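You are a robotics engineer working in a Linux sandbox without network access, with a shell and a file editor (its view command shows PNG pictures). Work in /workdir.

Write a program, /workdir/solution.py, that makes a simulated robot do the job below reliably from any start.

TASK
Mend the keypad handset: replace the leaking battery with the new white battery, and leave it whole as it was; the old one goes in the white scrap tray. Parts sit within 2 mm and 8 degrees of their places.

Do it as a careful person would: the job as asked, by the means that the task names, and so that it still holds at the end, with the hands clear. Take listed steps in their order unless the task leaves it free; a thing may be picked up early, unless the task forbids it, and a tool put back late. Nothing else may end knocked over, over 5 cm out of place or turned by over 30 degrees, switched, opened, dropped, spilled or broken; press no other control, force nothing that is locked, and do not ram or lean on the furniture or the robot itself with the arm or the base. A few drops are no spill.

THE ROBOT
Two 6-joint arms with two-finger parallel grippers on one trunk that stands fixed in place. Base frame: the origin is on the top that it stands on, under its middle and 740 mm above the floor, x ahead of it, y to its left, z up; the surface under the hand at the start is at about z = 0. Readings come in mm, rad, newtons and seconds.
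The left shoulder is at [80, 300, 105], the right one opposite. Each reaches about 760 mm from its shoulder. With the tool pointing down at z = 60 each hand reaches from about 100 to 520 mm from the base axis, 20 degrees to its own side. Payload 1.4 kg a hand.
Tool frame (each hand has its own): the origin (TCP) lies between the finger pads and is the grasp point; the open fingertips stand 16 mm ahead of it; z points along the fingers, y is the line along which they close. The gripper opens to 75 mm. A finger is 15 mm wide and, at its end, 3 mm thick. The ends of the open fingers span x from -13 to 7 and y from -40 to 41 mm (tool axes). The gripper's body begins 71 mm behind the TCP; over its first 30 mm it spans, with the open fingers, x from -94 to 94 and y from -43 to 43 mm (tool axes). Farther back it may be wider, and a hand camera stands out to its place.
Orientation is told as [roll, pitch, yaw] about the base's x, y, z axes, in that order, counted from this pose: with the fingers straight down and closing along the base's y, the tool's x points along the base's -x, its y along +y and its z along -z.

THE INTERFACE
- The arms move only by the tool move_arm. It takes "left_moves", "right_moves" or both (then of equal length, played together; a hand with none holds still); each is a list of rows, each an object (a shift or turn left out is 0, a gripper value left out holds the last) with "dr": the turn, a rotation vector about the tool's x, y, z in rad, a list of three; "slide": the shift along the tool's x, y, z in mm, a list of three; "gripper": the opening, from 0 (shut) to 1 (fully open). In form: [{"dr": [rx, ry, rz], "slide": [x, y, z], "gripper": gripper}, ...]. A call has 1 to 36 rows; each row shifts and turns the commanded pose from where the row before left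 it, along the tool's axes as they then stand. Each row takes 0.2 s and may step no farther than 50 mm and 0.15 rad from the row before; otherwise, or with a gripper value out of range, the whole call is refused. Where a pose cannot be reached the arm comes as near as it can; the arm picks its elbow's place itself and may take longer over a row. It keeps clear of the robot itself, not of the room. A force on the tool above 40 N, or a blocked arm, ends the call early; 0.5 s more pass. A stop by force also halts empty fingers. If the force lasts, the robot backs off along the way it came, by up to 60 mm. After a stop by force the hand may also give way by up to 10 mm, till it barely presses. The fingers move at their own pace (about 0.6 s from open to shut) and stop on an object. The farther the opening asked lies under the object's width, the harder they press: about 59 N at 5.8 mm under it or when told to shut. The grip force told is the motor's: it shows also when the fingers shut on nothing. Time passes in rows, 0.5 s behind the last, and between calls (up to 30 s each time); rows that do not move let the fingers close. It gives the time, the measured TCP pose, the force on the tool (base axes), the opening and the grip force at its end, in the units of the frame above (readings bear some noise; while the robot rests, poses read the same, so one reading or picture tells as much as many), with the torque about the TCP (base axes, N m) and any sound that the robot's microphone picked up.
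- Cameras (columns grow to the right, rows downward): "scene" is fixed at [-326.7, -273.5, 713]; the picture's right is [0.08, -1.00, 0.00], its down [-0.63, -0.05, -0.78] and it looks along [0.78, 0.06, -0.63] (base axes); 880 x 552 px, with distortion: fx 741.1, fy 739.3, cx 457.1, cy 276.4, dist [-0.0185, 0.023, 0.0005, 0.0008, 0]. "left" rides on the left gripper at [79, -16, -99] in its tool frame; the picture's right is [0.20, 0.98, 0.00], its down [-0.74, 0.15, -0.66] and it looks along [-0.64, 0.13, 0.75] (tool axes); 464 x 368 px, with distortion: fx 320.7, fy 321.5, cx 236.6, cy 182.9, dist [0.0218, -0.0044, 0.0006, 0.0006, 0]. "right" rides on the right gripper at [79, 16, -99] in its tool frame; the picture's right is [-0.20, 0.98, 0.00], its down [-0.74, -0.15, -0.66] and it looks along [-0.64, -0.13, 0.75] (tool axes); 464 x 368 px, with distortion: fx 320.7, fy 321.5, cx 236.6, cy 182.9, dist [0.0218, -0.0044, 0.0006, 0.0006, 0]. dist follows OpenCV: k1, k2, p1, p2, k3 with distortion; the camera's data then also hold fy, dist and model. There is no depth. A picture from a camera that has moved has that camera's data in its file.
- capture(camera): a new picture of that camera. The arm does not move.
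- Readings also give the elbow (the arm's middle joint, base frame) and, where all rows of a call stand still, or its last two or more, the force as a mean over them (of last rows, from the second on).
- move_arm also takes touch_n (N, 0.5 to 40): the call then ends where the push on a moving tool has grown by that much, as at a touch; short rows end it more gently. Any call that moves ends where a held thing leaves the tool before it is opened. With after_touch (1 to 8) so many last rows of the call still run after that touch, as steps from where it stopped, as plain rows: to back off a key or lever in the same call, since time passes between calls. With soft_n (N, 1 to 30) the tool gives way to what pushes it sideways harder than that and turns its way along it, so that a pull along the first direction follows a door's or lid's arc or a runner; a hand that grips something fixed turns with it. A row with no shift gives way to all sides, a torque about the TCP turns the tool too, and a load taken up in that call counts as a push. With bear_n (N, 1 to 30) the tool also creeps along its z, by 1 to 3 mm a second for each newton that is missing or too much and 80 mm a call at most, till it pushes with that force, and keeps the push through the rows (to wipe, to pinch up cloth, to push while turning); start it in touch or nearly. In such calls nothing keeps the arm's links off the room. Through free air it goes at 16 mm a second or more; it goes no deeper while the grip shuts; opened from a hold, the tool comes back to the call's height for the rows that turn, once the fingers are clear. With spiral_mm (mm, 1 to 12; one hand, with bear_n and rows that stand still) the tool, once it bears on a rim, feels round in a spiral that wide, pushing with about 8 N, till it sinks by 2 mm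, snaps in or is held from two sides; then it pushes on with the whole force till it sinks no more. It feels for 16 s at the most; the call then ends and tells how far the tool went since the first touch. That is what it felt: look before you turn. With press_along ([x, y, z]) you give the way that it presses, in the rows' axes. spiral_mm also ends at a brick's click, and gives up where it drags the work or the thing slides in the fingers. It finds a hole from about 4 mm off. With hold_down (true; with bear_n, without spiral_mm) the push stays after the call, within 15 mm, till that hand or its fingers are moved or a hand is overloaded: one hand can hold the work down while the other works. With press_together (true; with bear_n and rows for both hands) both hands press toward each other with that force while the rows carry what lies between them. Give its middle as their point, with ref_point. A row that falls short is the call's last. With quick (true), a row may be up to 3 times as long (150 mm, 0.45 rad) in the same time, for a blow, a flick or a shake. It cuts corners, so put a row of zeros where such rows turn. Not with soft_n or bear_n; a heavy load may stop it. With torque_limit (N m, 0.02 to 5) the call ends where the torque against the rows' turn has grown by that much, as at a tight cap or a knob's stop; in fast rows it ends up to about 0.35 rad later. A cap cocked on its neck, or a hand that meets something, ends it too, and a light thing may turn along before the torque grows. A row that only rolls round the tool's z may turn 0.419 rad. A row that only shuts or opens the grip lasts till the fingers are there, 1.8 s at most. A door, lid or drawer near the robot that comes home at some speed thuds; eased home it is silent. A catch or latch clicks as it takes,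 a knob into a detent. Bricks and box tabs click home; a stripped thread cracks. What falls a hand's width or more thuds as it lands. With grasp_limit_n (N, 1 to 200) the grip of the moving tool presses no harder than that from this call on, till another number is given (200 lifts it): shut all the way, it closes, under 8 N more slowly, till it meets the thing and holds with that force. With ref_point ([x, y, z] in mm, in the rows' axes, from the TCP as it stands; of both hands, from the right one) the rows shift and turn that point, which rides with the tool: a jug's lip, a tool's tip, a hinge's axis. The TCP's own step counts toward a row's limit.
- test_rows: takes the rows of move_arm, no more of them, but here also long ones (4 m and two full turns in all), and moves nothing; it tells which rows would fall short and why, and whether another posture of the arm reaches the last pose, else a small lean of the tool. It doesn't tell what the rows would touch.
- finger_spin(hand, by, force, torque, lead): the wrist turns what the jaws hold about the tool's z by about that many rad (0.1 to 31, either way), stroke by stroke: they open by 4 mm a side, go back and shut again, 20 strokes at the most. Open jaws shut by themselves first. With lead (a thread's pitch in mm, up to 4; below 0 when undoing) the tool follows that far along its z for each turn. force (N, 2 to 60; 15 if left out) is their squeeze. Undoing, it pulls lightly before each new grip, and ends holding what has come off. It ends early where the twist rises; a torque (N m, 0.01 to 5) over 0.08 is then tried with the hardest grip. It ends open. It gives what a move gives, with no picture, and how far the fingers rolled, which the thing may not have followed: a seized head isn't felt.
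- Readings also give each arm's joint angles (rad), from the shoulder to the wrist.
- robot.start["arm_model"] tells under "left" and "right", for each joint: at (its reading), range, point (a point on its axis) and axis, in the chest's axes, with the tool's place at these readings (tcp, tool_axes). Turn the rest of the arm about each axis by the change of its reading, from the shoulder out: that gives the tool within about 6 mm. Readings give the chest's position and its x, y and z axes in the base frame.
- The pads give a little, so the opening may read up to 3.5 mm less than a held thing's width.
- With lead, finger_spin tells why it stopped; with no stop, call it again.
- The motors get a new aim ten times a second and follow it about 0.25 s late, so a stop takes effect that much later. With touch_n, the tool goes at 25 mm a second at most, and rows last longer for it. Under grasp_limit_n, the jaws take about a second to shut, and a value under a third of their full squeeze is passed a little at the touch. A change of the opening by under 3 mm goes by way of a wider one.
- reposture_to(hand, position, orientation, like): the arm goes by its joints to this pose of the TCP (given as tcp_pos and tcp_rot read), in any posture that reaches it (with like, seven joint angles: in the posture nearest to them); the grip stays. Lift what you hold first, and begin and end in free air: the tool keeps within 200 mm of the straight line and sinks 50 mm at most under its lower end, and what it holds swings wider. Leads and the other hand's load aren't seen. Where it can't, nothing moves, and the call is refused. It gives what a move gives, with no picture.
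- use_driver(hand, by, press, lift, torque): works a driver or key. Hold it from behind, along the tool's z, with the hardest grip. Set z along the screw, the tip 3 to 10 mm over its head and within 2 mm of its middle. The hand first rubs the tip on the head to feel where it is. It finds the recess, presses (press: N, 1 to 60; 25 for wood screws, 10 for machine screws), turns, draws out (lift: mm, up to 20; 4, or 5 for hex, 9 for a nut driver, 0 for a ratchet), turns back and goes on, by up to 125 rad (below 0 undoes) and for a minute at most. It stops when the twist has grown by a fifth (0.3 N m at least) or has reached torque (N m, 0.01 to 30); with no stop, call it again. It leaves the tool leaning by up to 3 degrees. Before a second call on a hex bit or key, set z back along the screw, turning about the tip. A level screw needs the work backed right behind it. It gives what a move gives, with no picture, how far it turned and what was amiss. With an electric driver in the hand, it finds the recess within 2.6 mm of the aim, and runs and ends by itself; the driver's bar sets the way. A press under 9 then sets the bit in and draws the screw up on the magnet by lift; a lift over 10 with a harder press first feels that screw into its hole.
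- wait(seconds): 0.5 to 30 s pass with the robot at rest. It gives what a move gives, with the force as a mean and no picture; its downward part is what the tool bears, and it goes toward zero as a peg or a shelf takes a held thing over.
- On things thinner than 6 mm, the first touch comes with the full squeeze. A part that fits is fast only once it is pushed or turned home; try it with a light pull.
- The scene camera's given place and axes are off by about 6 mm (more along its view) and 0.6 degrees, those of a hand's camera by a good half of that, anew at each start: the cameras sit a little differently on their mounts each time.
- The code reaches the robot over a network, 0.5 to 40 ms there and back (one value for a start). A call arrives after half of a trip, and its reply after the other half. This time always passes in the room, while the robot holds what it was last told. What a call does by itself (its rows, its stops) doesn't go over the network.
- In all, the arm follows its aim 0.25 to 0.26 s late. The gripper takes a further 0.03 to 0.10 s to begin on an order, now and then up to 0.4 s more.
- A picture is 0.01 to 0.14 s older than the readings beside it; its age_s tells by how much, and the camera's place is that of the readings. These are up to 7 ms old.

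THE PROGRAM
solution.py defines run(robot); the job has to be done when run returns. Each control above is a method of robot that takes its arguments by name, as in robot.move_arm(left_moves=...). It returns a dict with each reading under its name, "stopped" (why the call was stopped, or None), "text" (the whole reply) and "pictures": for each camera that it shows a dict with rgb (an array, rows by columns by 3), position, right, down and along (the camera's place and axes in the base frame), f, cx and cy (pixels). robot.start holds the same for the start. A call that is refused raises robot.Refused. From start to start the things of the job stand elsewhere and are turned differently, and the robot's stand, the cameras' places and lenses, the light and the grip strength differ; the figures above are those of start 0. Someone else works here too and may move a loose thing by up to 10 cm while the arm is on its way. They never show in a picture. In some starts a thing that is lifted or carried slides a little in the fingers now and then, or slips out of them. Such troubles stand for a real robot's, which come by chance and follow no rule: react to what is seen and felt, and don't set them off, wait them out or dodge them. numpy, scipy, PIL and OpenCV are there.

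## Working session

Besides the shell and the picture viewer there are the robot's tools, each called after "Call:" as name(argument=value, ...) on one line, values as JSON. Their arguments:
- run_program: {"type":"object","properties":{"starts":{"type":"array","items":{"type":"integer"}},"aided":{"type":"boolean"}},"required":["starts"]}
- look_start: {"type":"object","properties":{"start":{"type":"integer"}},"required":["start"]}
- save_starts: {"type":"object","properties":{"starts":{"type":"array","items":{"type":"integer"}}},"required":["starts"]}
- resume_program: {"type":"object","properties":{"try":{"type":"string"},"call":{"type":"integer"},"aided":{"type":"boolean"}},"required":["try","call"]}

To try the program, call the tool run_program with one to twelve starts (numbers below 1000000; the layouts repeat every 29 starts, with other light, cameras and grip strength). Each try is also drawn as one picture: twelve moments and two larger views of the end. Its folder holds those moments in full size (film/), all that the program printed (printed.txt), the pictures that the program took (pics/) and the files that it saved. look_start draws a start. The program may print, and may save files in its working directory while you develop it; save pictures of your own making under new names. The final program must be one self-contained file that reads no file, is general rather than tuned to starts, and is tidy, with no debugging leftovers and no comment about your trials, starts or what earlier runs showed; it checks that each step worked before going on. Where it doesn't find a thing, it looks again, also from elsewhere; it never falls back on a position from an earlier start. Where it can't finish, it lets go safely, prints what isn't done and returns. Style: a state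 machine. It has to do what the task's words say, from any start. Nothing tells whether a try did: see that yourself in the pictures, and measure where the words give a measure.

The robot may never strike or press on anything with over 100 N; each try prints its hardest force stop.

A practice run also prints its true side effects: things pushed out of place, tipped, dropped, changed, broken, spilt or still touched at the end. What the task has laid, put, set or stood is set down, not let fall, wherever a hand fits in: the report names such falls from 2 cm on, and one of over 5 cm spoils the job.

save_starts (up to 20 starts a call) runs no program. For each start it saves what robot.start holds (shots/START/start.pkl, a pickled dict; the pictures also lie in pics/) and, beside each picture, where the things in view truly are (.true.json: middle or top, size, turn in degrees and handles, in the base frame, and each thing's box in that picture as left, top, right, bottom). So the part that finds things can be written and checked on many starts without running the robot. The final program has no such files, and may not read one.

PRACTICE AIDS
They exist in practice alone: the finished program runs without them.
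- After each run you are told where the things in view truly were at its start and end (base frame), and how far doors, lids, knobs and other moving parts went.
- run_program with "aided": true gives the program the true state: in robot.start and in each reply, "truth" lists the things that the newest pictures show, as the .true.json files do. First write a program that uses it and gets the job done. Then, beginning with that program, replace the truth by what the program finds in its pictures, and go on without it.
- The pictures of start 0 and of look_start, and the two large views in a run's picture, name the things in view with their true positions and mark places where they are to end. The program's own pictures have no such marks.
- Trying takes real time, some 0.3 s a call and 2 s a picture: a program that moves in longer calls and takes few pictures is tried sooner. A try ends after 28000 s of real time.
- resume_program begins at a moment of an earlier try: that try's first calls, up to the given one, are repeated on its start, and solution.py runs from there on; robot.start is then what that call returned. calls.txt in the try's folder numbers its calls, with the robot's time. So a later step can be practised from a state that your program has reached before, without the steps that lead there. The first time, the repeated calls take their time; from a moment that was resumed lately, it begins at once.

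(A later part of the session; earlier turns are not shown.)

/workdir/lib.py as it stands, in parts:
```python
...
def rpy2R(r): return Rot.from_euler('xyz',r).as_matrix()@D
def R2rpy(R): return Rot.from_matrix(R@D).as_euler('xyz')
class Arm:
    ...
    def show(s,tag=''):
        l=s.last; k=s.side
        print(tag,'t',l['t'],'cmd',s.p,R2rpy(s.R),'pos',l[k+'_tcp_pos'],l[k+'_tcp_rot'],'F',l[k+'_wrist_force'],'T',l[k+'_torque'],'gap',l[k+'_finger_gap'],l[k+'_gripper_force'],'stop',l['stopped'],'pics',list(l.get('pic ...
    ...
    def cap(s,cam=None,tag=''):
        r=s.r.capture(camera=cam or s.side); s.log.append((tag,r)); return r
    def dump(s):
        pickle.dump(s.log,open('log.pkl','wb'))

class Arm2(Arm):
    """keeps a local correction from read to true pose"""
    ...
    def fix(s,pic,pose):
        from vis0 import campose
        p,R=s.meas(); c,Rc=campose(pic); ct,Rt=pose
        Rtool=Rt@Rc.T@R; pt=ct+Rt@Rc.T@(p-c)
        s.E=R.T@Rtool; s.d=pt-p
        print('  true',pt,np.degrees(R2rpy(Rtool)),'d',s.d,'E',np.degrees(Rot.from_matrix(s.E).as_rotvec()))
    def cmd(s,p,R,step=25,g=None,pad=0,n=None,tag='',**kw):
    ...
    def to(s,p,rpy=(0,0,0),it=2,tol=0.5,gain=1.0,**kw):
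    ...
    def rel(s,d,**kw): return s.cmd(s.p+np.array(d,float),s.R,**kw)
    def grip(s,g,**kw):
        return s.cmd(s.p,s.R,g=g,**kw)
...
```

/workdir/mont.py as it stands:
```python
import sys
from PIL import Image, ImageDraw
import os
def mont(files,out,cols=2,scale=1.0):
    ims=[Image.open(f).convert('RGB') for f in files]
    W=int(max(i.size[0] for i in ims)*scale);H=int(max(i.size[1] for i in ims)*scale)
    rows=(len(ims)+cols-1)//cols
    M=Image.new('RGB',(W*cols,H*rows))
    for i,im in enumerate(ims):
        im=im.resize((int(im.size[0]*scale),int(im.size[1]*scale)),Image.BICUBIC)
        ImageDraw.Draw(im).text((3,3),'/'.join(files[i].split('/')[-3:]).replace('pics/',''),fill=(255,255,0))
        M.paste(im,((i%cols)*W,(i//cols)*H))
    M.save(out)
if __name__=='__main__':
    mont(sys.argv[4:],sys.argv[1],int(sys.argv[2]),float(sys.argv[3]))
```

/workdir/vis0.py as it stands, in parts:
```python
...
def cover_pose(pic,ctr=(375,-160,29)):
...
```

```bash
cd /workdir && ls runs/004_start2/pics/*.png | tr '\n' ' '; python3 - <<'EOF'
import glob
from PIL import Image
from mont import mont
fs=sorted(glob.glob('runs/004_start2/pics/*scene.png'))[1:]
for i,f in enumerate(fs): Image.open(f).crop((400,270,555,393)).resize((464,368),Image.LANCZOS).save(f'v/s{i}.png')
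r=sorted(glob.glob('runs/004_start2/pics/*right.png'))
mont(r[-4:]+['v/s0.png','v/s1.png'],'v/m.png',3,1.3)
EOF
```

```text
runs/004_start2/pics/000_left.png runs/004_start2/pics/000_right.png runs/004_start2/pics/000_scene.png runs/004_start2/pics/002_right.png runs/004_start2/pics/006_right.png runs/004_start2/pics/013_right.png runs/004_start2/pics/016_right.png runs/004_start2/pics/019_right.png runs/004_start2/pics/026_right.png runs/004_start2/pics/027_scene.png runs/004_start2/pics/029_right.png runs/004_start2/pics/030_scene.png 
```

View /workdir/v/m.png

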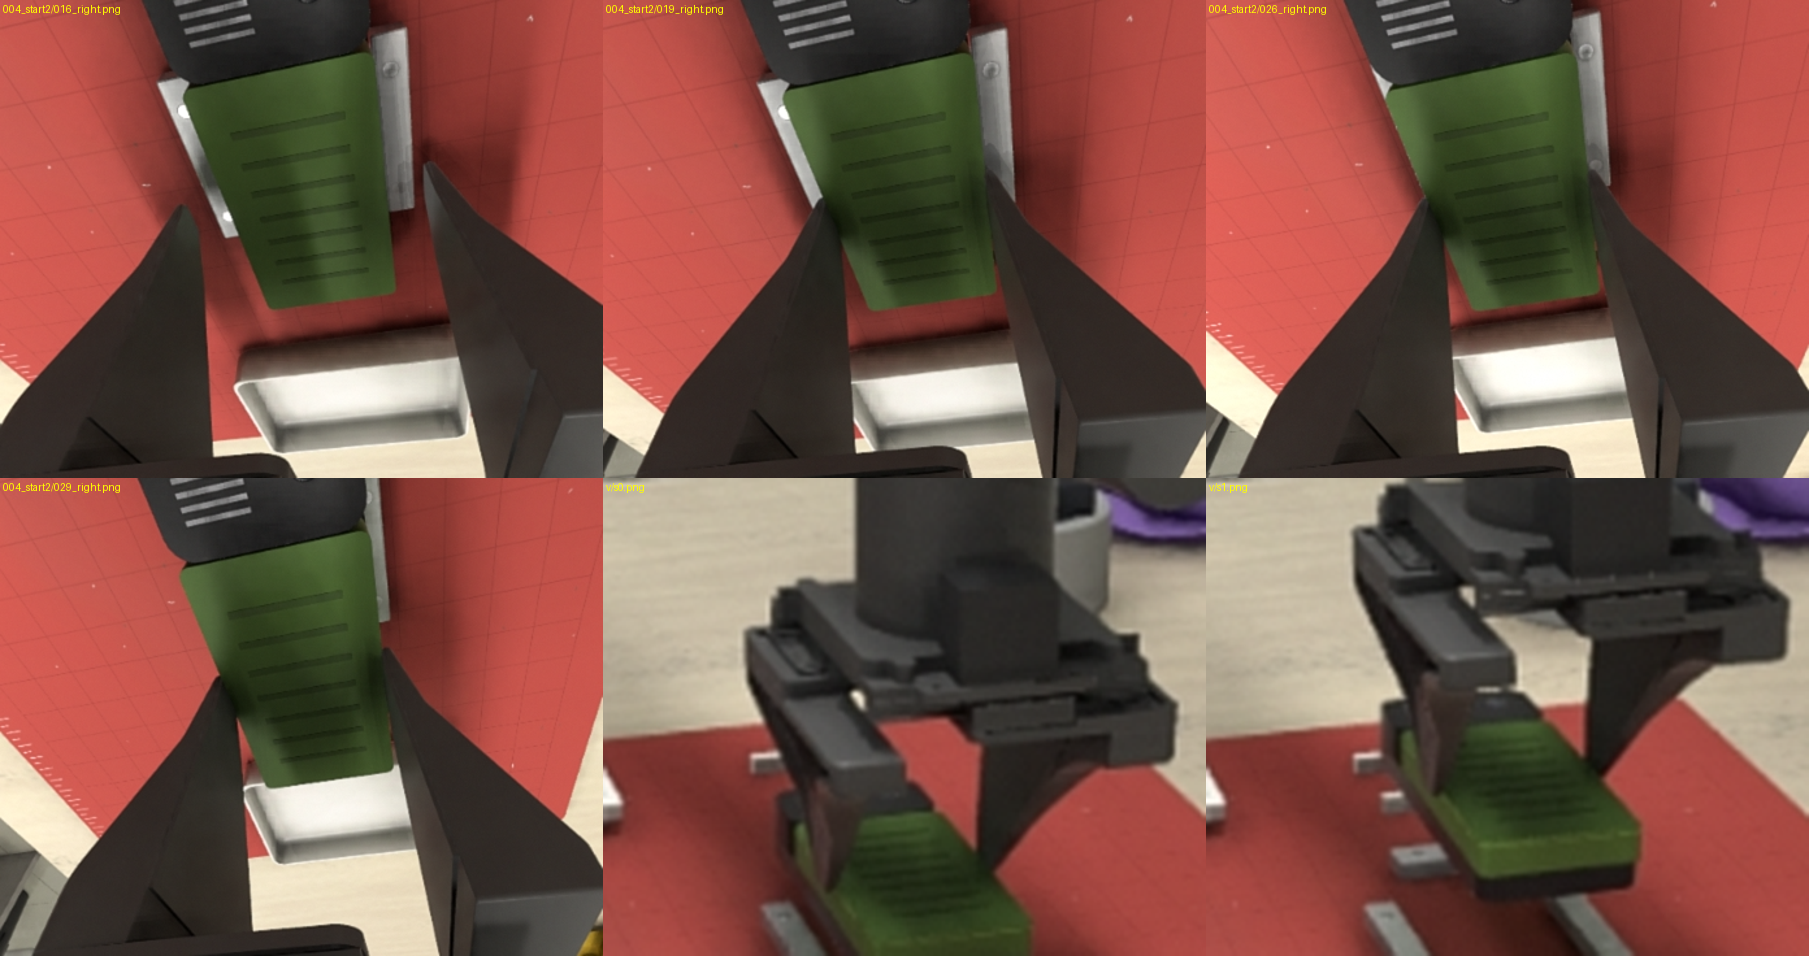

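```bash
cd /workdir && sed -i "s/print(tag,'t',l\['t'\],'cmd'.*/print(tag,'t',l['t'],'cmd',s.p.round(1),'pos',l[k+'_tcp_pos'],l[k+'_tcp_rot'],'F',l[k+'_wrist_force'],'T',l[k+'_torque'],'gap',l[k+'_finger_gap'],l[k+'_gripper_force'])/" lib.py && cat > solution.py <<'EOF'
import sys,os
sys.path.insert(0,'/workdir')
from lib import *
from vis0 import *
def run(robot):
    a=Arm2(robot); a.quiet=True
    a.to([350,-160,150],it=0)
    for p in ([300,-20,170],[400,-20,170],[470,-20,170],[300,-40,110],[400,-40,110]):
        R=Rot.from_euler('z',1.4).as_matrix()@rpy2R([0,-0.35,0])
        a.to(p,R2rpy(R),it=0); a.show(); a.pic()
    a.to([350,-160,150],it=0)
    a.to([350,-160,90],it=0); pic=a.pic(); a.fix(pic,cover_pose(pic)[0])
    a.to([355,-160,62]); pic=a.pic(); a.fix(pic,cover_pose(pic)[0])
    a.to([375,-160,50],it=4); pic=a.pic(); a.fix(pic,cover_pose(pic)[0])
    a.to([375,-160,38],it=4); pic=a.pic(); a.fix(pic,cover_pose(pic)[0])
    a.quiet=False
    a.grip(0.0,grasp_limit_n=40); pic=a.pic()
    for i in range(7):
        a.rel([3,0,0]); 
    pic=a.pic(); a.cap('scene')
    a.dump()
EOF
```

```text
(no output)
```

Call:
run_program(starts=[2], aided=true)

```text
start 2: the program ran to its end; ended at 30 s after 41 calls; force stops 0; side effects: kp cover is still touched; picture: runs/005_start2/film.png
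truly, at the start (base frame, mm): new white battery middle [220.0, -240.0, 19.0], turned 0.0 degrees; green battery cover middle [375.0, -160.0, 23.0], turned 0.0 degrees; scrap top [510.0, -160.0, 13.0], turned 0.0 degrees; battery change leaflet middle [404.0, 148.0, 133.0], turned 0.0 degrees; red work board middle [360.0, -180.0, 8.0], turned 0.0 degrees; keypad handset middle [360.0, -160.0, 19.0], turned 0.0 degrees; white scrap tray middle [510.0, -160.0, 19.0], turned 0.0 degrees; yellow polishing cloth middle [789.0, 108.0, 16.0]
truly, at the end (base frame, mm): new white battery middle [220.0, -240.0, 19.0], turned 0.0 degrees; green battery cover middle [376.0, -160.0, 28.0], turned 0.0 degrees; scrap top [510.0, -160.0, 13.0], turned 0.0 degrees; keypad handset middle [361.0, -160.0, 25.0], turned 0.0 degrees; red work board middle [360.0, -180.0, 8.0], turned 0.0 degrees; white scrap tray middle [510.0, -160.0, 19.0], turned 0.0 degrees; battery change leaflet middle [404.0, 148.0, 133.0], turned 0.0 degrees; yellow polishing cloth middle [789.0, 108.0, 16.0]
s [301.5, -20.9, 166.8] [0.005, -0.333, 1.38] F [4.3, 3.7, 2.7] T [-0.06, 0.05, -0.07] gap 75.1 0.1
 t 6.0 cmd [400. -20. 170.] pos [399.3, -19.5, 173.6] [-0.016, -0.36, 1.398] F [-6.9, -3.6, -4.1] T [0.02, -0.06, -0.08] gap 75.1 0.0
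   !! None ['right hand out of reach, approached as far as the arm can: row 2 (row 2: joint 4 at its end (1 is at the shoulder); short by 24.0 mm and 0.0 rad)']
   >> right hand out of reach, approached as far as the arm can: row 2 (row 2: joint 4 at its end (1 is at the shoulder); short by 24.0 mm and 0.0 rad)
 t 6.9 cmd [430.7 -13.7 170.6] pos [430.7, -13.7, 170.6] [-0.046, -0.386, 1.407] F [-6.5, -3.6, -5.2] T [0.12, -0.2, -0.06] gap 75.1 0.0
 t 8.7 cmd [300. -40. 110.] pos [290.3, -48.3, 111.1] [0.054, -0.314, 1.398] F [4.7, 4.0, 1.8] T [-0.05, 0.08, 0.08] gap 75.1 0.1
 t 10.0 cmd [400. -40. 110.] pos [387.6, -47.1, 111.2] [0.028, -0.323, 1.398] F [-6.6, -3.2, -2.4] T [0.05, -0.07, -0.03] gap 75.1 0.1
  true [ 341.726 -168.115   90.006] [-3.237  6.083  0.183] d [ 3.226 -0.815 -3.494] E [1.853 2.617 0.685]
  true [ 354.883 -163.601   59.436] [ 0.142 -0.587  0.114] d [ 3.283 -3.201 -5.364] E [1.655 2.209 0.725]
  true [ 376.387 -158.537   48.853] [-0.412 -0.111  0.2  ] d [ 3.787 -2.737 -5.647] E [2.147 2.114 0.855]
  true [ 374.934 -158.568   37.109] [ 0.646 -0.109  0.079] d [ 3.534 -1.968 -6.191] E [2.004 1.989 0.78 ]
 t 25.3 cmd [ 387.  -146.3   46. ] pos [371.6, -156.2, 43.5] [0.046, -0.037, 0.016] F [-3.2, -1.4, 0.0] T [0.0, -0.06, -0.03] gap 48.8 38.5
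 t 26.1 cmd [ 390.  -146.3   46. ] pos [372.4, -156.8, 44.5] [0.045, -0.039, 0.014] F [-4.6, -0.8, 0.3] T [0.03, -0.05, -0.04] gap 48.8 38.3
 t 26.8 cmd [ 393.  -146.3   46. ] pos [372.9, -156.9, 46.4] [0.044, -0.035, 0.014] F [-4.9, -1.3, -2.7] T [0.0, -0.01, 0.0] gap 48.8 38.3
 t 27.5 cmd [ 396.  -146.3   46. ] pos [373.7, -156.9, 46.6] [0.041, -0.024, 0.014] F [-5.6, 0.0, -1.1] T [-0.05, -0.04, 0.0] gap 48.8 38.2
 t 28.2 cmd [ 399.  -146.3   46. ] pos [374.0, -156.9, 46.7] [0.037, -0.017, 0.016] F [-6.7, -0.4, -2.5] T [-0.01, -0.04, -0.08] gap 48.8 38.4
 t 28.9 cmd [ 402.  -146.3   46. ] pos [374.3, -157.1, 47.0] [0.035, -0.005, 0.016] F [-5.6, -0.6, -1.5] T [-0.05, -0.05, -0.07] gap 48.8 38.1
 t 29.6 cmd [ 405.  -146.3   46. ] pos [374.8, -157.2, 47.3] [0.035, 0.005, 0.016] F [-6.7, -0.8, -0.8] T [0.0, -0.04, -0.04] gap 48.8 38.8
 t 30.3 cmd [ 408.  -146.3   46. ] pos [375.3, -157.2, 47.5] [0.033, 0.014, 0.016] F [-6.3, 0.7, -1.6] T [-0.03, -0.01, -0.07] gap 48.8 38.2
```

```bash
cd /workdir && python3 - <<'EOF'
import glob
from PIL import Image
from mont import mont
fs=sorted(glob.glob('runs/005_start2/pics/*scene.png'))[1:]
for i,f in enumerate(fs): Image.open(f).crop((400,310,555,433)).resize((464,368),Image.LANCZOS).save(f'v/s{i}.png')
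r=sorted(glob.glob('runs/005_start2/pics/*right.png'))
for i in range(1,6): Image.open(r[i]).rotate(180).save(f'v/r{i}.png')
mont([f'v/r{i}.png' for i in (1,2,4,5)]+[r[-1],'v/s0.png'],'v/m.png',3,1.3)
EOF
```

```text
(no output)
```

View /workdir/v/m.png

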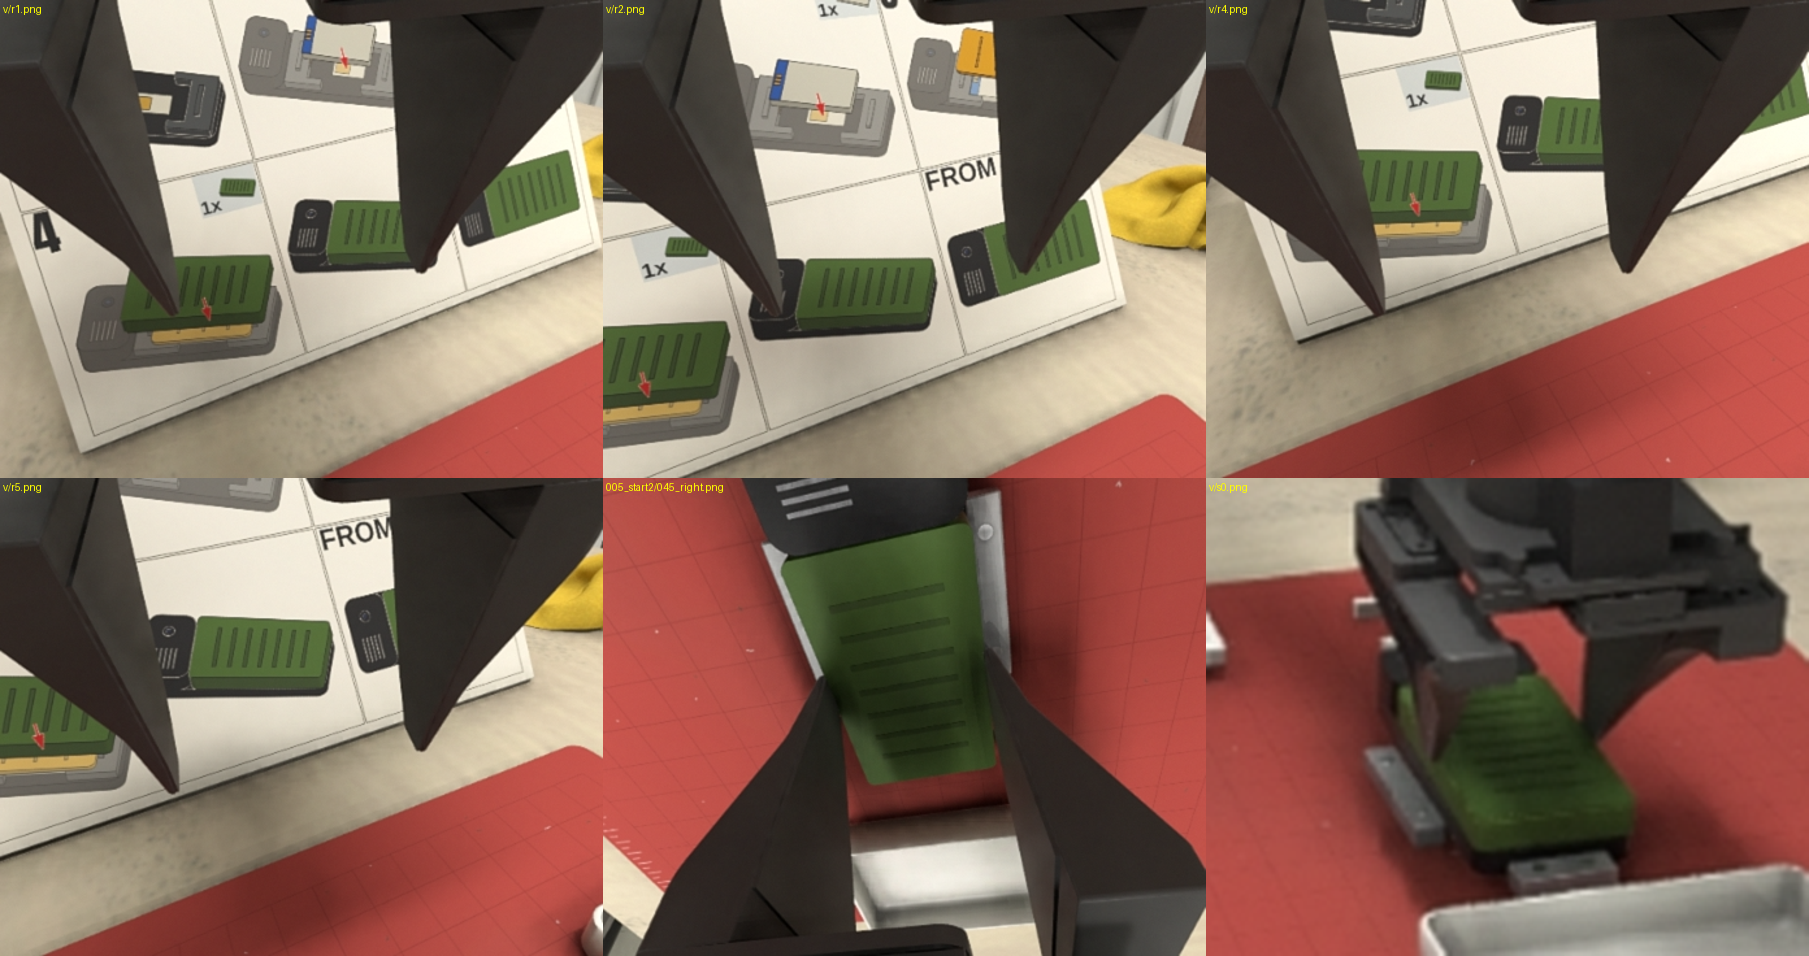

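```bash
cd /workdir && cat > solution.py <<'EOF'
import sys,os
sys.path.insert(0,'/workdir')
from lib import *
from vis0 import *
def run(robot):
    a=Arm2(robot); a.quiet=True
    a.to([350,-160,90],it=0); pic=a.pic(); a.fix(pic,cover_pose(pic)[0])
    a.to([355,-160,62]); pic=a.pic(); a.fix(pic,cover_pose(pic)[0])
    a.to([375,-160,50],it=4); pic=a.pic(); a.fix(pic,cover_pose(pic)[0])
    a.to([375,-160,41],it=4); pic=a.pic(); a.fix(pic,cover_pose(pic)[0])
    a.quiet=False
    a.grip(0.0,grasp_limit_n=20); pic=a.pic(); a.cap('scene')
    for i in range(4):
        a.rel([0,0,6]); 
    pic=a.pic(); a.cap('scene')
    a.dump()
EOF
```

```text
(no output)
```

Call:
run_program(starts=[2], aided=true)

```text
start 2: the program ran to its end; ended at 18 s after 27 calls; force stops 0; side effects: none; picture: runs/006_start2/film.png
truly, at the start (base frame, mm): new white battery middle [220.0, -240.0, 19.0], turned 0.0 degrees; green battery cover middle [375.0, -160.0, 23.0], turned 0.0 degrees; scrap top [510.0, -160.0, 13.0], turned 0.0 degrees; battery change leaflet middle [404.0, 148.0, 133.0], turned 0.0 degrees; red work board middle [360.0, -180.0, 8.0], turned 0.0 degrees; keypad handset middle [360.0, -160.0, 19.0], turned 0.0 degrees; white scrap tray middle [510.0, -160.0, 19.0], turned 0.0 degrees; yellow polishing cloth middle [789.0, 108.0, 16.0]
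truly, at the end (base frame, mm): new white battery middle [220.0, -240.0, 19.0], turned 0.0 degrees; green battery cover middle [374.0, -160.0, 23.0], turned 0.0 degrees; scrap top [510.0, -160.0, 13.0], turned 0.0 degrees; keypad handset middle [360.0, -160.0, 19.0], turned 0.0 degrees; red work board middle [360.0, -180.0, 8.0], turned 0.0 degrees; white scrap tray middle [510.0, -160.0, 19.0], turned 0.0 degrees; battery change leaflet middle [404.0, 148.0, 133.0], turned 0.0 degrees; yellow polishing cloth middle [789.0, 108.0, 16.0]
  true [ 352.947 -162.047   83.628] [-1.808  3.891 -0.756] d [ 3.947 -2.547 -4.572] E [1.992 2.53  0.95 ]
  true [ 353.317 -160.534   60.257] [ 0.357 -0.48  -0.198] d [ 2.917 -2.734 -5.343] E [1.556 2.312 0.816]
  true [ 374.167 -159.775   50.436] [-1.001  0.318  0.004] d [ 3.367 -1.375 -5.264] E [2.327 2.035 0.689]
  true [ 375.013 -160.605   39.421] [0.486 0.073 0.067] d [ 3.113 -1.705 -5.579] E [2.047 2.058 0.789]
 t 14.1 cmd [ 371.2 -159.9   42.8] pos [371.8, -157.6, 45.0] [0.049, -0.035, 0.016] F [1.0, 0.3, 0.7] T [-0.03, 0.02, 0.01] gap 49.0 17.0
 t 14.9 cmd [ 371.2 -159.9   48.8] pos [370.7, -157.7, 45.4] [0.049, -0.032, 0.016] F [-1.3, -0.7, -2.1] T [0.02, -0.06, 0.0] gap 49.0 16.7
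   !! stopped in row 1 (right hand): the held thing left the tool; the commanded pose is now the measured one []
   >> stopped in row 1 (right hand): the held thing left the tool; the commanded pose is now the measured one
 t 15.9 cmd [ 369.6 -157.    50.1] pos [369.6, -157.0, 50.1] [0.044, -0.025, 0.019] F [1.1, -0.7, 0.5] T [-0.01, 0.03, 0.01] gap 37.4 0.1
 t 17.1 cmd [ 369.6 -157.    56.1] pos [369.0, -157.8, 52.8] [0.042, -0.019, 0.017] F [2.3, 0.8, -0.2] T [0.0, 0.03, 0.05] gap 19.2 0.0
 t 17.9 cmd [ 369.6 -157.    62.1] pos [368.0, -158.1, 57.0] [0.04, -0.014, 0.017] F [-1.6, -1.6, -1.8] T [0.05, -0.08, 0.04] gap 4.4 0.0
```

```bash
cd /workdir && python3 - <<'EOF'
import glob
from PIL import Image
from mont import mont
fs=sorted(glob.glob('runs/006_start2/pics/*scene.png'))[1:]
Image.open(fs[0]).crop((435,340,528,414)).resize((464,368),Image.LANCZOS).save(f'v/s0.png')
Image.open('runs/004_start2/pics/030_scene.png').crop((435,300,528,374)).resize((464,368),Image.LANCZOS).save(f'v/s1.png')
r=sorted(glob.glob('runs/006_start2/pics/*right.png'))
Image.open(r[-3]).crop((110,80,370,286)).resize((464,368),Image.LANCZOS).save(f'v/r0.png')
Image.open(r[-2]).crop((110,80,370,286)).resize((464,368),Image.LANCZOS).save(f'v/r1.png')
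mont(['v/r0.png','v/r1.png','v/s0.png','v/s1.png'],'v/m.png',2,1.4)
EOF
```

```text
(no output)
```

View /workdir/v/m.png

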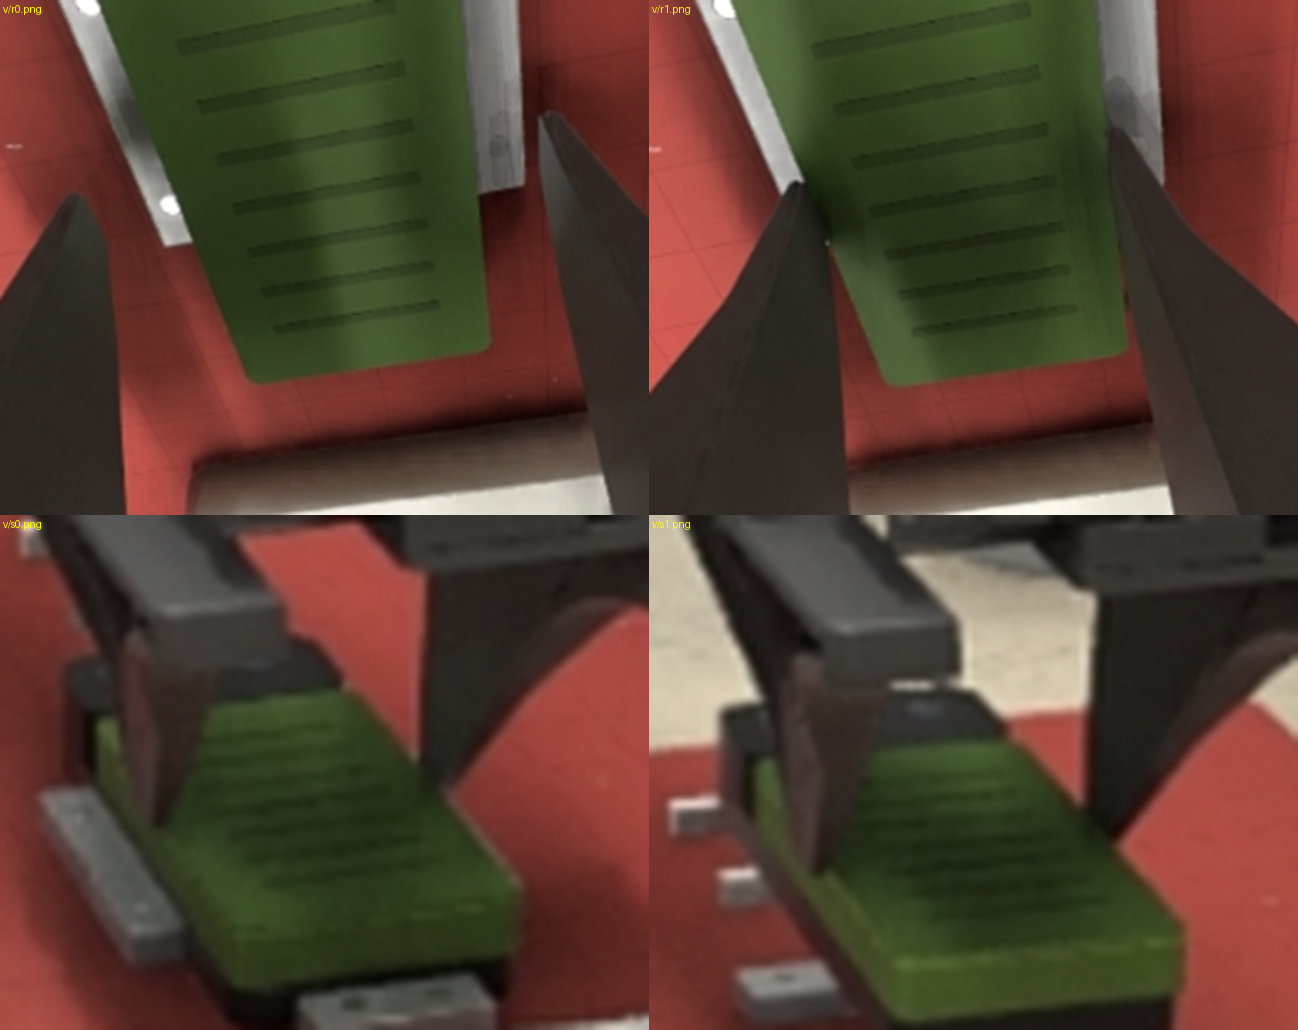

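```bash
cd /workdir && cat > solution.py <<'EOF'
import sys,os
sys.path.insert(0,'/workdir')
from lib import *
from vis0 import *
def tr(a,tag):
    r=a.cap('scene'); print(tag,[(t['name'][:8],t['centre'],t['tilt']) for t in r['truth'] if t['name'][:5] in('green','keypa')])
def approach(a,x=375,z=32.5):
    a.quiet=True
    a.to([355,-160,62]); pic=a.pic(); a.fix(pic,cover_pose(pic)[0])
    a.to([x,-160,50],it=3); pic=a.pic(); a.fix(pic,cover_pose(pic)[0])
    a.to([x,-160,z],it=3)
    a.quiet=False
def run(robot):
    a=Arm2(robot); a.quiet=True
    a.to([350,-160,90],it=0); pic=a.pic(); a.fix(pic,cover_pose(pic)[0])
    approach(a)
    p0=a.p.copy()
    a.grip(0.0,grasp_limit_n=200); tr(a,'grip')
    for i in range(2):
        a.rel([0,0,6]); 
    tr(a,'hard squeeze lift')
    a.last=robot.wait(seconds=5); tr(a,'after wait')
    a.cmd(p0+[0,0,-10],a.R); tr(a,'down')
    for i in range(5):
        a.cmd(a.p+[10,0,0],Rot.from_euler('y',-0.03).as_matrix()@a.R); 
        tr(a,'slide')
    a.pic()
    a.dump()
EOF
```

```text
(no output)
```

Call:
run_program(starts=[2], aided=true)

```text
start 2: the program ran to its end; ended at 23 s after 35 calls; force stops 0; side effects: kp cover is still touched; picture: runs/007_start2/film.png
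truly, at the start (base frame, mm): new white battery middle [220.0, -240.0, 19.0], turned 0.0 degrees; green battery cover middle [375.0, -160.0, 23.0], turned 0.0 degrees; scrap top [510.0, -160.0, 13.0], turned 0.0 degrees; battery change leaflet middle [404.0, 148.0, 133.0], turned 0.0 degrees; red work board middle [360.0, -180.0, 8.0], turned 0.0 degrees; keypad handset middle [360.0, -160.0, 19.0], turned 0.0 degrees; white scrap tray middle [510.0, -160.0, 19.0], turned 0.0 degrees; yellow polishing cloth middle [789.0, 108.0, 16.0]
truly, at the end (base frame, mm): new white battery middle [220.0, -240.0, 19.0], turned 0.0 degrees; green battery cover middle [375.0, -160.0, 23.0], turned 0.0 degrees; scrap top [510.0, -160.0, 13.0], turned 0.0 degrees; keypad handset middle [360.0, -160.0, 19.0], turned 0.0 degrees; red work board middle [360.0, -180.0, 8.0], turned 0.0 degrees; white scrap tray middle [510.0, -160.0, 19.0], turned 0.0 degrees; battery change leaflet middle [404.0, 148.0, 133.0], turned 0.0 degrees; yellow polishing cloth middle [789.0, 108.0, 16.0]
  true [ 352.54  -162.312   82.682] [-1.696  3.719 -0.755] d [ 3.84  -2.612 -4.718] E [1.882 2.413 0.952]
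  true [ 354.52  -161.242   61.528] [ 0.077 -0.424  0.068] d [ 3.52  -3.642 -4.972] E [1.666 2.255 0.941]
  true [ 377.043 -157.287   49.556] [-0.435 -0.614  0.448] d [ 3.443 -1.487 -5.644] E [2.17  2.015 0.605]
 t 11.2 cmd [ 370.7 -159.3   30.8] pos [371.9, -156.8, 37.0] [0.049, -0.035, 0.01] F [0.1, 0.1, 2.5] T [-0.1, -0.01, -0.03] gap 48.9 57.4
grip [('green ba', [374.0, -160.0, 23.0], 0), ('keypad h', [360.0, -160.0, 19.0], 0)]
 t 12.0 cmd [ 370.7 -159.3   36.8] pos [371.4, -157.4, 37.6] [0.049, -0.031, 0.011] F [-1.9, -0.7, -1.3] T [0.02, -0.05, -0.05] gap 48.9 57.8
 t 12.7 cmd [ 370.7 -159.3   42.8] pos [370.8, -157.4, 40.4] [0.047, -0.026, 0.011] F [-3.2, -0.8, -2.3] T [0.06, -0.03, -0.01] gap 48.9 57.5
hard squeeze lift [('green ba', [374.0, -160.0, 26.0], 0), ('keypad h', [360.0, -160.0, 22.0], 0)]
after wait [('green ba', [375.0, -160.0, 27.0], 0), ('keypad h', [360.0, -160.0, 23.0], 0)]
 t 19.0 cmd [ 370.7 -159.3   20.8] pos [372.3, -155.5, 36.2] [0.049, -0.031, 0.014] F [4.1, 1.0, 11.5] T [-0.23, 0.0, 0.04] gap 48.9 57.4
down [('green ba', [375.0, -160.0, 23.0], 0), ('keypad h', [360.0, -160.0, 19.0], 0)]
 t 19.7 cmd [ 380.7 -159.3   20.8] pos [373.3, -157.2, 35.9] [0.047, -0.035, 0.012] F [-1.9, 0.2, 8.7] T [-0.21, 0.03, -0.09] gap 48.9 57.9
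slide [('green ba', [375.0, -160.0, 23.0], 0), ('keypad h', [360.0, -160.0, 19.0], 0)]
 t 20.4 cmd [ 390.7 -159.3   20.8] pos [373.7, -157.5, 35.9] [0.045, -0.037, 0.012] F [-4.6, 0.3, 7.1] T [-0.16, 0.01, -0.09] gap 48.9 57.7
slide [('green ba', [375.0, -160.0, 23.0], 0), ('keypad h', [360.0, -160.0, 19.0], 0)]
 t 21.2 cmd [ 400.7 -159.3   20.8] pos [373.9, -157.8, 35.8] [0.046, -0.035, 0.014] F [-7.3, -1.0, 6.5] T [-0.1, -0.29, -0.12] gap 48.9 57.7
slide [('green ba', [375.0, -160.0, 23.0], 0), ('keypad h', [360.0, -160.0, 19.0], 0)]
 t 21.9 cmd [ 410.7 -159.3   20.8] pos [374.4, -158.1, 35.6] [0.042, -0.027, 0.014] F [-11.6, -1.1, 6.3] T [0.05, -0.3, -0.14] gap 48.9 57.7
slide [('green ba', [375.0, -160.0, 23.0], 0), ('keypad h', [360.0, -160.0, 19.0], 0)]
 t 22.7 cmd [ 420.7 -159.3   20.8] pos [374.9, -158.4, 35.3] [0.044, -0.019, 0.014] F [-12.1, -0.6, 6.8] T [-0.08, -0.2, -0.13] gap 48.9 57.3
slide [('green ba', [375.0, -160.0, 23.0], 0), ('keypad h', [360.0, -160.0, 19.0], 0)]
```

```bash
cd /workdir && cat $(ls -d runs/* | tail -1)/printed.txt | head -16
```

```text
  true [ 352.54  -162.312   82.682] [-1.696  3.719 -0.755] d [ 3.84  -2.612 -4.718] E [1.882 2.413 0.952]
  true [ 354.52  -161.242   61.528] [ 0.077 -0.424  0.068] d [ 3.52  -3.642 -4.972] E [1.666 2.255 0.941]
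  true [ 377.043 -157.287   49.556] [-0.435 -0.614  0.448] d [ 3.443 -1.487 -5.644] E [2.17  2.015 0.605]
 t 11.2 cmd [ 370.7 -159.3   30.8] pos [371.9, -156.8, 37.0] [0.049, -0.035, 0.01] F [0.1, 0.1, 2.5] T [-0.1, -0.01, -0.03] gap 48.9 57.4
grip [('green ba', [374.0, -160.0, 23.0], 0), ('keypad h', [360.0, -160.0, 19.0], 0)]
 t 12.0 cmd [ 370.7 -159.3   36.8] pos [371.4, -157.4, 37.6] [0.049, -0.031, 0.011] F [-1.9, -0.7, -1.3] T [0.02, -0.05, -0.05] gap 48.9 57.8
 t 12.7 cmd [ 370.7 -159.3   42.8] pos [370.8, -157.4, 40.4] [0.047, -0.026, 0.011] F [-3.2, -0.8, -2.3] T [0.06, -0.03, -0.01] gap 48.9 57.5
hard squeeze lift [('green ba', [374.0, -160.0, 26.0], 0), ('keypad h', [360.0, -160.0, 22.0], 0)]
after wait [('green ba', [375.0, -160.0, 27.0], 0), ('keypad h', [360.0, -160.0, 23.0], 0)]
 t 19.0 cmd [ 370.7 -159.3   20.8] pos [372.3, -155.5, 36.2] [0.049, -0.031, 0.014] F [4.1, 1.0, 11.5] T [-0.23, 0.0, 0.04] gap 48.9 57.4
down [('green ba', [375.0, -160.0, 23.0], 0), ('keypad h', [360.0, -160.0, 19.0], 0)]
 t 19.7 cmd [ 380.7 -159.3   20.8] pos [373.3, -157.2, 35.9] [0.047, -0.035, 0.012] F [-1.9, 0.2, 8.7] T [-0.21, 0.03, -0.09] gap 48.9 57.9
slide [('green ba', [375.0, -160.0, 23.0], 0), ('keypad h', [360.0, -160.0, 19.0], 0)]
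 t 20.4 cmd [ 390.7 -159.3   20.8] pos [373.7, -157.5, 35.9] [0.045, -0.037, 0.012] F [-4.6, 0.3, 7.1] T [-0.16, 0.01, -0.09] gap 48.9 57.7
slide [('green ba', [375.0, -160.0, 23.0], 0), ('keypad h', [360.0, -160.0, 19.0], 0)]
 t 21.2 cmd [ 400.7 -159.3   20.8] pos [373.9, -157.8, 35.8] [0.046, -0.035, 0.014] F [-7.3, -1.0, 6.5] T [-0.1, -0.29, -0.12] gap 48.9 57.7
```

```bash
cd /workdir && cat > solution.py <<'EOF'
import sys,os
sys.path.insert(0,'/workdir')
from lib import *
from vis0 import *
def tr(a,tag):
    r=a.cap('right'); print(tag,[(t['name'][:8],t['centre'],t['yaw'],t['tilt']) for t in r['truth'] if t['name'][:5] in('green','keypa')])
def approach(a,x=375,z=32.5):
    a.quiet=True
    a.to([355,-160,62]); pic=a.pic(); a.fix(pic,cover_pose(pic)[0])
    a.to([x,-160,50],it=3); pic=a.pic(); a.fix(pic,cover_pose(pic)[0])
    a.to([x,-160,z],it=3)
    a.quiet=False
def run(robot):
    a=Arm2(robot); a.quiet=True
    a.to([350,-160,90],it=0); pic=a.pic(); a.fix(pic,cover_pose(pic)[0])
    approach(a,365)
    p0=a.p.copy()
    a.grip(0.0,grasp_limit_n=200); tr(a,'grip')
    for i in range(2):
        a.cmd(a.p,Rot.from_euler('z',0.08).as_matrix()@a.R); 
    tr(a,'twist')
    for i in range(8):
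        a.rel([0,0,5]); tr(a,'lift')
    a.cap('scene')
    a.dump()
EOF
```

```text
(no output)
```

Call:
run_program(starts=[2], aided=true)

```text
start 2: the program ran to its end; ended at 19 s after 37 calls; force stops 0; side effects: kp cover is still touched; picture: runs/008_start2/film.png
truly, at the start (base frame, mm): new white battery middle [220.0, -240.0, 19.0], turned 0.0 degrees; green battery cover middle [375.0, -160.0, 23.0], turned 0.0 degrees; scrap top [510.0, -160.0, 13.0], turned 0.0 degrees; battery change leaflet middle [404.0, 148.0, 133.0], turned 0.0 degrees; red work board middle [360.0, -180.0, 8.0], turned 0.0 degrees; keypad handset middle [360.0, -160.0, 19.0], turned 0.0 degrees; white scrap tray middle [510.0, -160.0, 19.0], turned 0.0 degrees; yellow polishing cloth middle [789.0, 108.0, 16.0]
truly, at the end (base frame, mm): new white battery middle [220.0, -240.0, 19.0], turned 0.0 degrees; yellow sealing lid middle [374.0, -160.0, 25.0], turned 0.0 degrees; green battery cover middle [375.0, -161.0, 51.0], turned 7.0 degrees; scrap top [510.0, -160.0, 13.0], turned 0.0 degrees; keypad handset middle [360.0, -160.0, 19.0], turned 0.0 degrees; red work board middle [360.0, -180.0, 8.0], turned 0.0 degrees; white scrap tray middle [510.0, -160.0, 19.0], turned 0.0 degrees; battery change leaflet middle [404.0, 148.0, 133.0], turned 0.0 degrees; yellow polishing cloth middle [789.0, 108.0, 16.0]
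 33.7] pos [362.5, -156.9, 36.4] [0.042, -0.035, 0.009] F [-1.1, 0.6, 1.0] T [-0.05, 0.01, 0.01] gap 49.2 58.1
grip [('green ba', [374.0, -160.0, 23.0], 0.0, 0), ('keypad h', [360.0, -160.0, 19.0], 0.0, 0)]
 t 12.1 cmd [ 362.9 -158.5   33.7] pos [361.1, -155.4, 36.4] [0.045, -0.031, 0.035] F [-5.3, -0.8, 0.8] T [0.02, -0.11, -0.56] gap 49.2 57.9
 t 12.8 cmd [ 362.9 -158.5   33.7] pos [361.7, -155.2, 36.6] [0.046, -0.03, 0.047] F [-1.0, -0.1, 1.5] T [-0.02, -0.04, -1.04] gap 49.2 57.9
twist [('green ba', [374.0, -160.0, 23.0], 1.0, 1), ('keypad h', [360.0, -160.0, 19.0], 1.0, 1)]
 t 13.6 cmd [ 362.9 -158.5   38.7] pos [360.7, -155.4, 36.9] [0.044, -0.023, 0.047] F [-6.7, -3.1, -3.1] T [0.09, -0.19, -0.95] gap 49.2 58.2
lift [('green ba', [374.0, -160.0, 23.0], 1.0, 1), ('keypad h', [360.0, -160.0, 19.0], 1.0, 1)]
   >> heard: pop
 t 14.3 cmd [ 362.9 -158.5   43.7] pos [360.6, -156.0, 38.1] [0.045, -0.022, 0.063] F [-6.2, -3.0, -4.5] T [0.03, -0.11, -0.81] gap 49.2 58.1
lift [('green ba', [374.0, -160.0, 24.0], 2.0, 1), ('keypad h', [360.0, -160.0, 19.0], 1.0, 1)]
 t 15.0 cmd [ 362.9 -158.5   48.7] pos [360.6, -155.8, 39.6] [0.044, -0.019, 0.063] F [-6.0, -1.7, -5.4] T [0.03, -0.07, -0.85] gap 49.2 58.0
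lift [('green ba', [374.0, -160.0, 26.0], 2.0, 1), ('keypad h', [360.0, -160.0, 19.0], 1.0, 0)]
 t 15.7 cmd [ 362.9 -158.5   53.7] pos [363.7, -157.2, 47.3] [0.04, -0.028, 0.124] F [-2.3, -1.2, -1.7] T [0.02, -0.05, -0.06] gap 49.2 57.9
lift [('green ba', [377.0, -161.0, 33.0], 6.0, 1), ('keypad h', [360.0, -160.0, 19.0], 0.0, 0)]
 t 16.4 cmd [ 362.9 -158.5   58.7] pos [362.5, -157.9, 52.2] [0.038, -0.021, 0.152] F [3.4, 0.2, -1.1] T [0.06, 0.0, -0.04] gap 49.2 58.0
lift [('green ba', [376.0, -161.0, 38.0], 7.0, 1), ('keypad h', [360.0, -160.0, 19.0], 0.0, 0)]
 t 17.2 cmd [ 362.9 -158.5   63.7] pos [362.4, -158.0, 56.3] [0.037, -0.017, 0.152] F [-1.4, -0.6, -2.5] T [0.04, -0.06, -0.07] gap 49.2 57.5
lift [('green ba', [376.0, -161.0, 42.0], 7.0, 1), ('keypad h', [360.0, -160.0, 19.0], 0.0, 0)]
 t 17.9 cmd [ 362.9 -158.5   68.7] pos [362.2, -158.2, 61.1] [0.037, -0.014, 0.153] F [1.0, -0.6, -2.5] T [0.02, -0.03, -0.07] gap 49.2 57.9
lift [('green ba', [375.0, -161.0, 47.0], 7.0, 1), ('keypad h', [360.0, -160.0, 19.0], 0.0, 0)]
 t 18.6 cmd [ 362.9 -158.5   73.7] pos [362.0, -158.3, 65.5] [0.037, -0.014, 0.153] F [-0.1, 0.0, -1.9] T [0.02, -0.04, -0.06] gap 49.2 57.5
lift [('green ba', [375.0, -161.0, 51.0], 7.0, 1), ('keypad h', [360.0, -160.0, 19.0], 0.0, 0)]
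```

```bash
cd /workdir && cat $(ls -d runs/* | tail -1)/printed.txt | head -12
```

```text
  true [ 352.54  -162.312   82.682] [-1.696  3.719 -0.755] d [ 3.84  -2.612 -4.718] E [1.882 2.413 0.952]
  true [ 354.52  -161.242   61.528] [ 0.077 -0.424  0.068] d [ 3.52  -3.642 -4.972] E [1.666 2.255 0.941]
  true [ 365.626 -158.231   49.426] [-0.258 -0.211  0.349] d [ 3.026 -1.831 -5.174] E [1.875 2.073 0.649]
 t 11.4 cmd [ 362.9 -158.5   33.7] pos [362.5, -156.9, 36.4] [0.042, -0.035, 0.009] F [-1.1, 0.6, 1.0] T [-0.05, 0.01, 0.01] gap 49.2 58.1
grip [('green ba', [374.0, -160.0, 23.0], 0.0, 0), ('keypad h', [360.0, -160.0, 19.0], 0.0, 0)]
 t 12.1 cmd [ 362.9 -158.5   33.7] pos [361.1, -155.4, 36.4] [0.045, -0.031, 0.035] F [-5.3, -0.8, 0.8] T [0.02, -0.11, -0.56] gap 49.2 57.9
 t 12.8 cmd [ 362.9 -158.5   33.7] pos [361.7, -155.2, 36.6] [0.046, -0.03, 0.047] F [-1.0, -0.1, 1.5] T [-0.02, -0.04, -1.04] gap 49.2 57.9
twist [('green ba', [374.0, -160.0, 23.0], 1.0, 1), ('keypad h', [360.0, -160.0, 19.0], 1.0, 1)]
 t 13.6 cmd [ 362.9 -158.5   38.7] pos [360.7, -155.4, 36.9] [0.044, -0.023, 0.047] F [-6.7, -3.1, -3.1] T [0.09, -0.19, -0.95] gap 49.2 58.2
lift [('green ba', [374.0, -160.0, 23.0], 1.0, 1), ('keypad h', [360.0, -160.0, 19.0], 1.0, 1)]
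   >> heard: pop
 t 14.3 cmd [ 362.9 -158.5   43.7] pos [360.6, -156.0, 38.1] [0.045, -0.022, 0.063] F [-6.2, -3.0, -4.5] T [0.03, -0.11, -0.81] gap 49.2 58.1
```

```bash
cd /workdir && cat > solution.py <<'EOF'
import sys,os
sys.path.insert(0,'/workdir')
from lib import *
from vis0 import *
def tr(a,tag):
    r=a.cap('right'); print(tag,[(t['name'][:8],t['centre'],t['yaw'],t['tilt']) for t in r['truth'] if t['name'][:5] in('green','keypa','yello','leaki') and 'yaw' in t]); return r
def approach(a,x=375,z=32.5):
    a.quiet=True
    a.to([355,-160,62]); pic=a.pic(); a.fix(pic,cover_pose(pic)[0])
    a.to([x,-160,50],it=3); pic=a.pic(); a.fix(pic,cover_pose(pic)[0])
    a.to([x,-160,z],it=3)
    a.quiet=False
def pull(a,tw=0.16):
    R0=a.R.copy()
    a.cmd(a.p,Rot.from_euler('z',tw).as_matrix()@a.R)
    for i in range(10):
        r=a.rel([0,0,3])
        if 'pop' in r['text']: break
    a.cmd(a.p,R0); tr(a,'popped')
    a.rel([0,0,30]); tr(a,'lifted')
def run(robot):
    a=Arm2(robot); a.quiet=True
    a.to([350,-160,90],it=0); pic=a.pic(); a.fix(pic,cover_pose(pic)[0])
    approach(a,370)
    a.grip(0.0,grasp_limit_n=200)
    pull(a)
    a.quiet=True
    a.to([370,-250,70],it=1);a.to([370,-250,34],it=1)
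    a.quiet=False
    for i in range(4): a.rel([0,0,-4])
    a.grip(1.0,pad=2); a.rel([0,0,40]); tr(a,'down')
    a.quiet=True
    for p,r in (([350,-160,62],[0,0,0]),([375,-160,50],[0,0,0]),([340,-160,50],[0,-0.3,0]),([375,-160,52],[0,0,1.5]),([375,-160,52],[0,0,-1.5]),([375,-160,56],[0,0.2,0.0])):
        a.to(p,r,it=1); r=tr(a,'look')
    print([t for t in r['truth'] if t['name'][:8]=='yellow s'])
    a.to([300,-300,150],it=0); a.cap('scene')
    a.dump()
EOF
```

```text
(no output)
```

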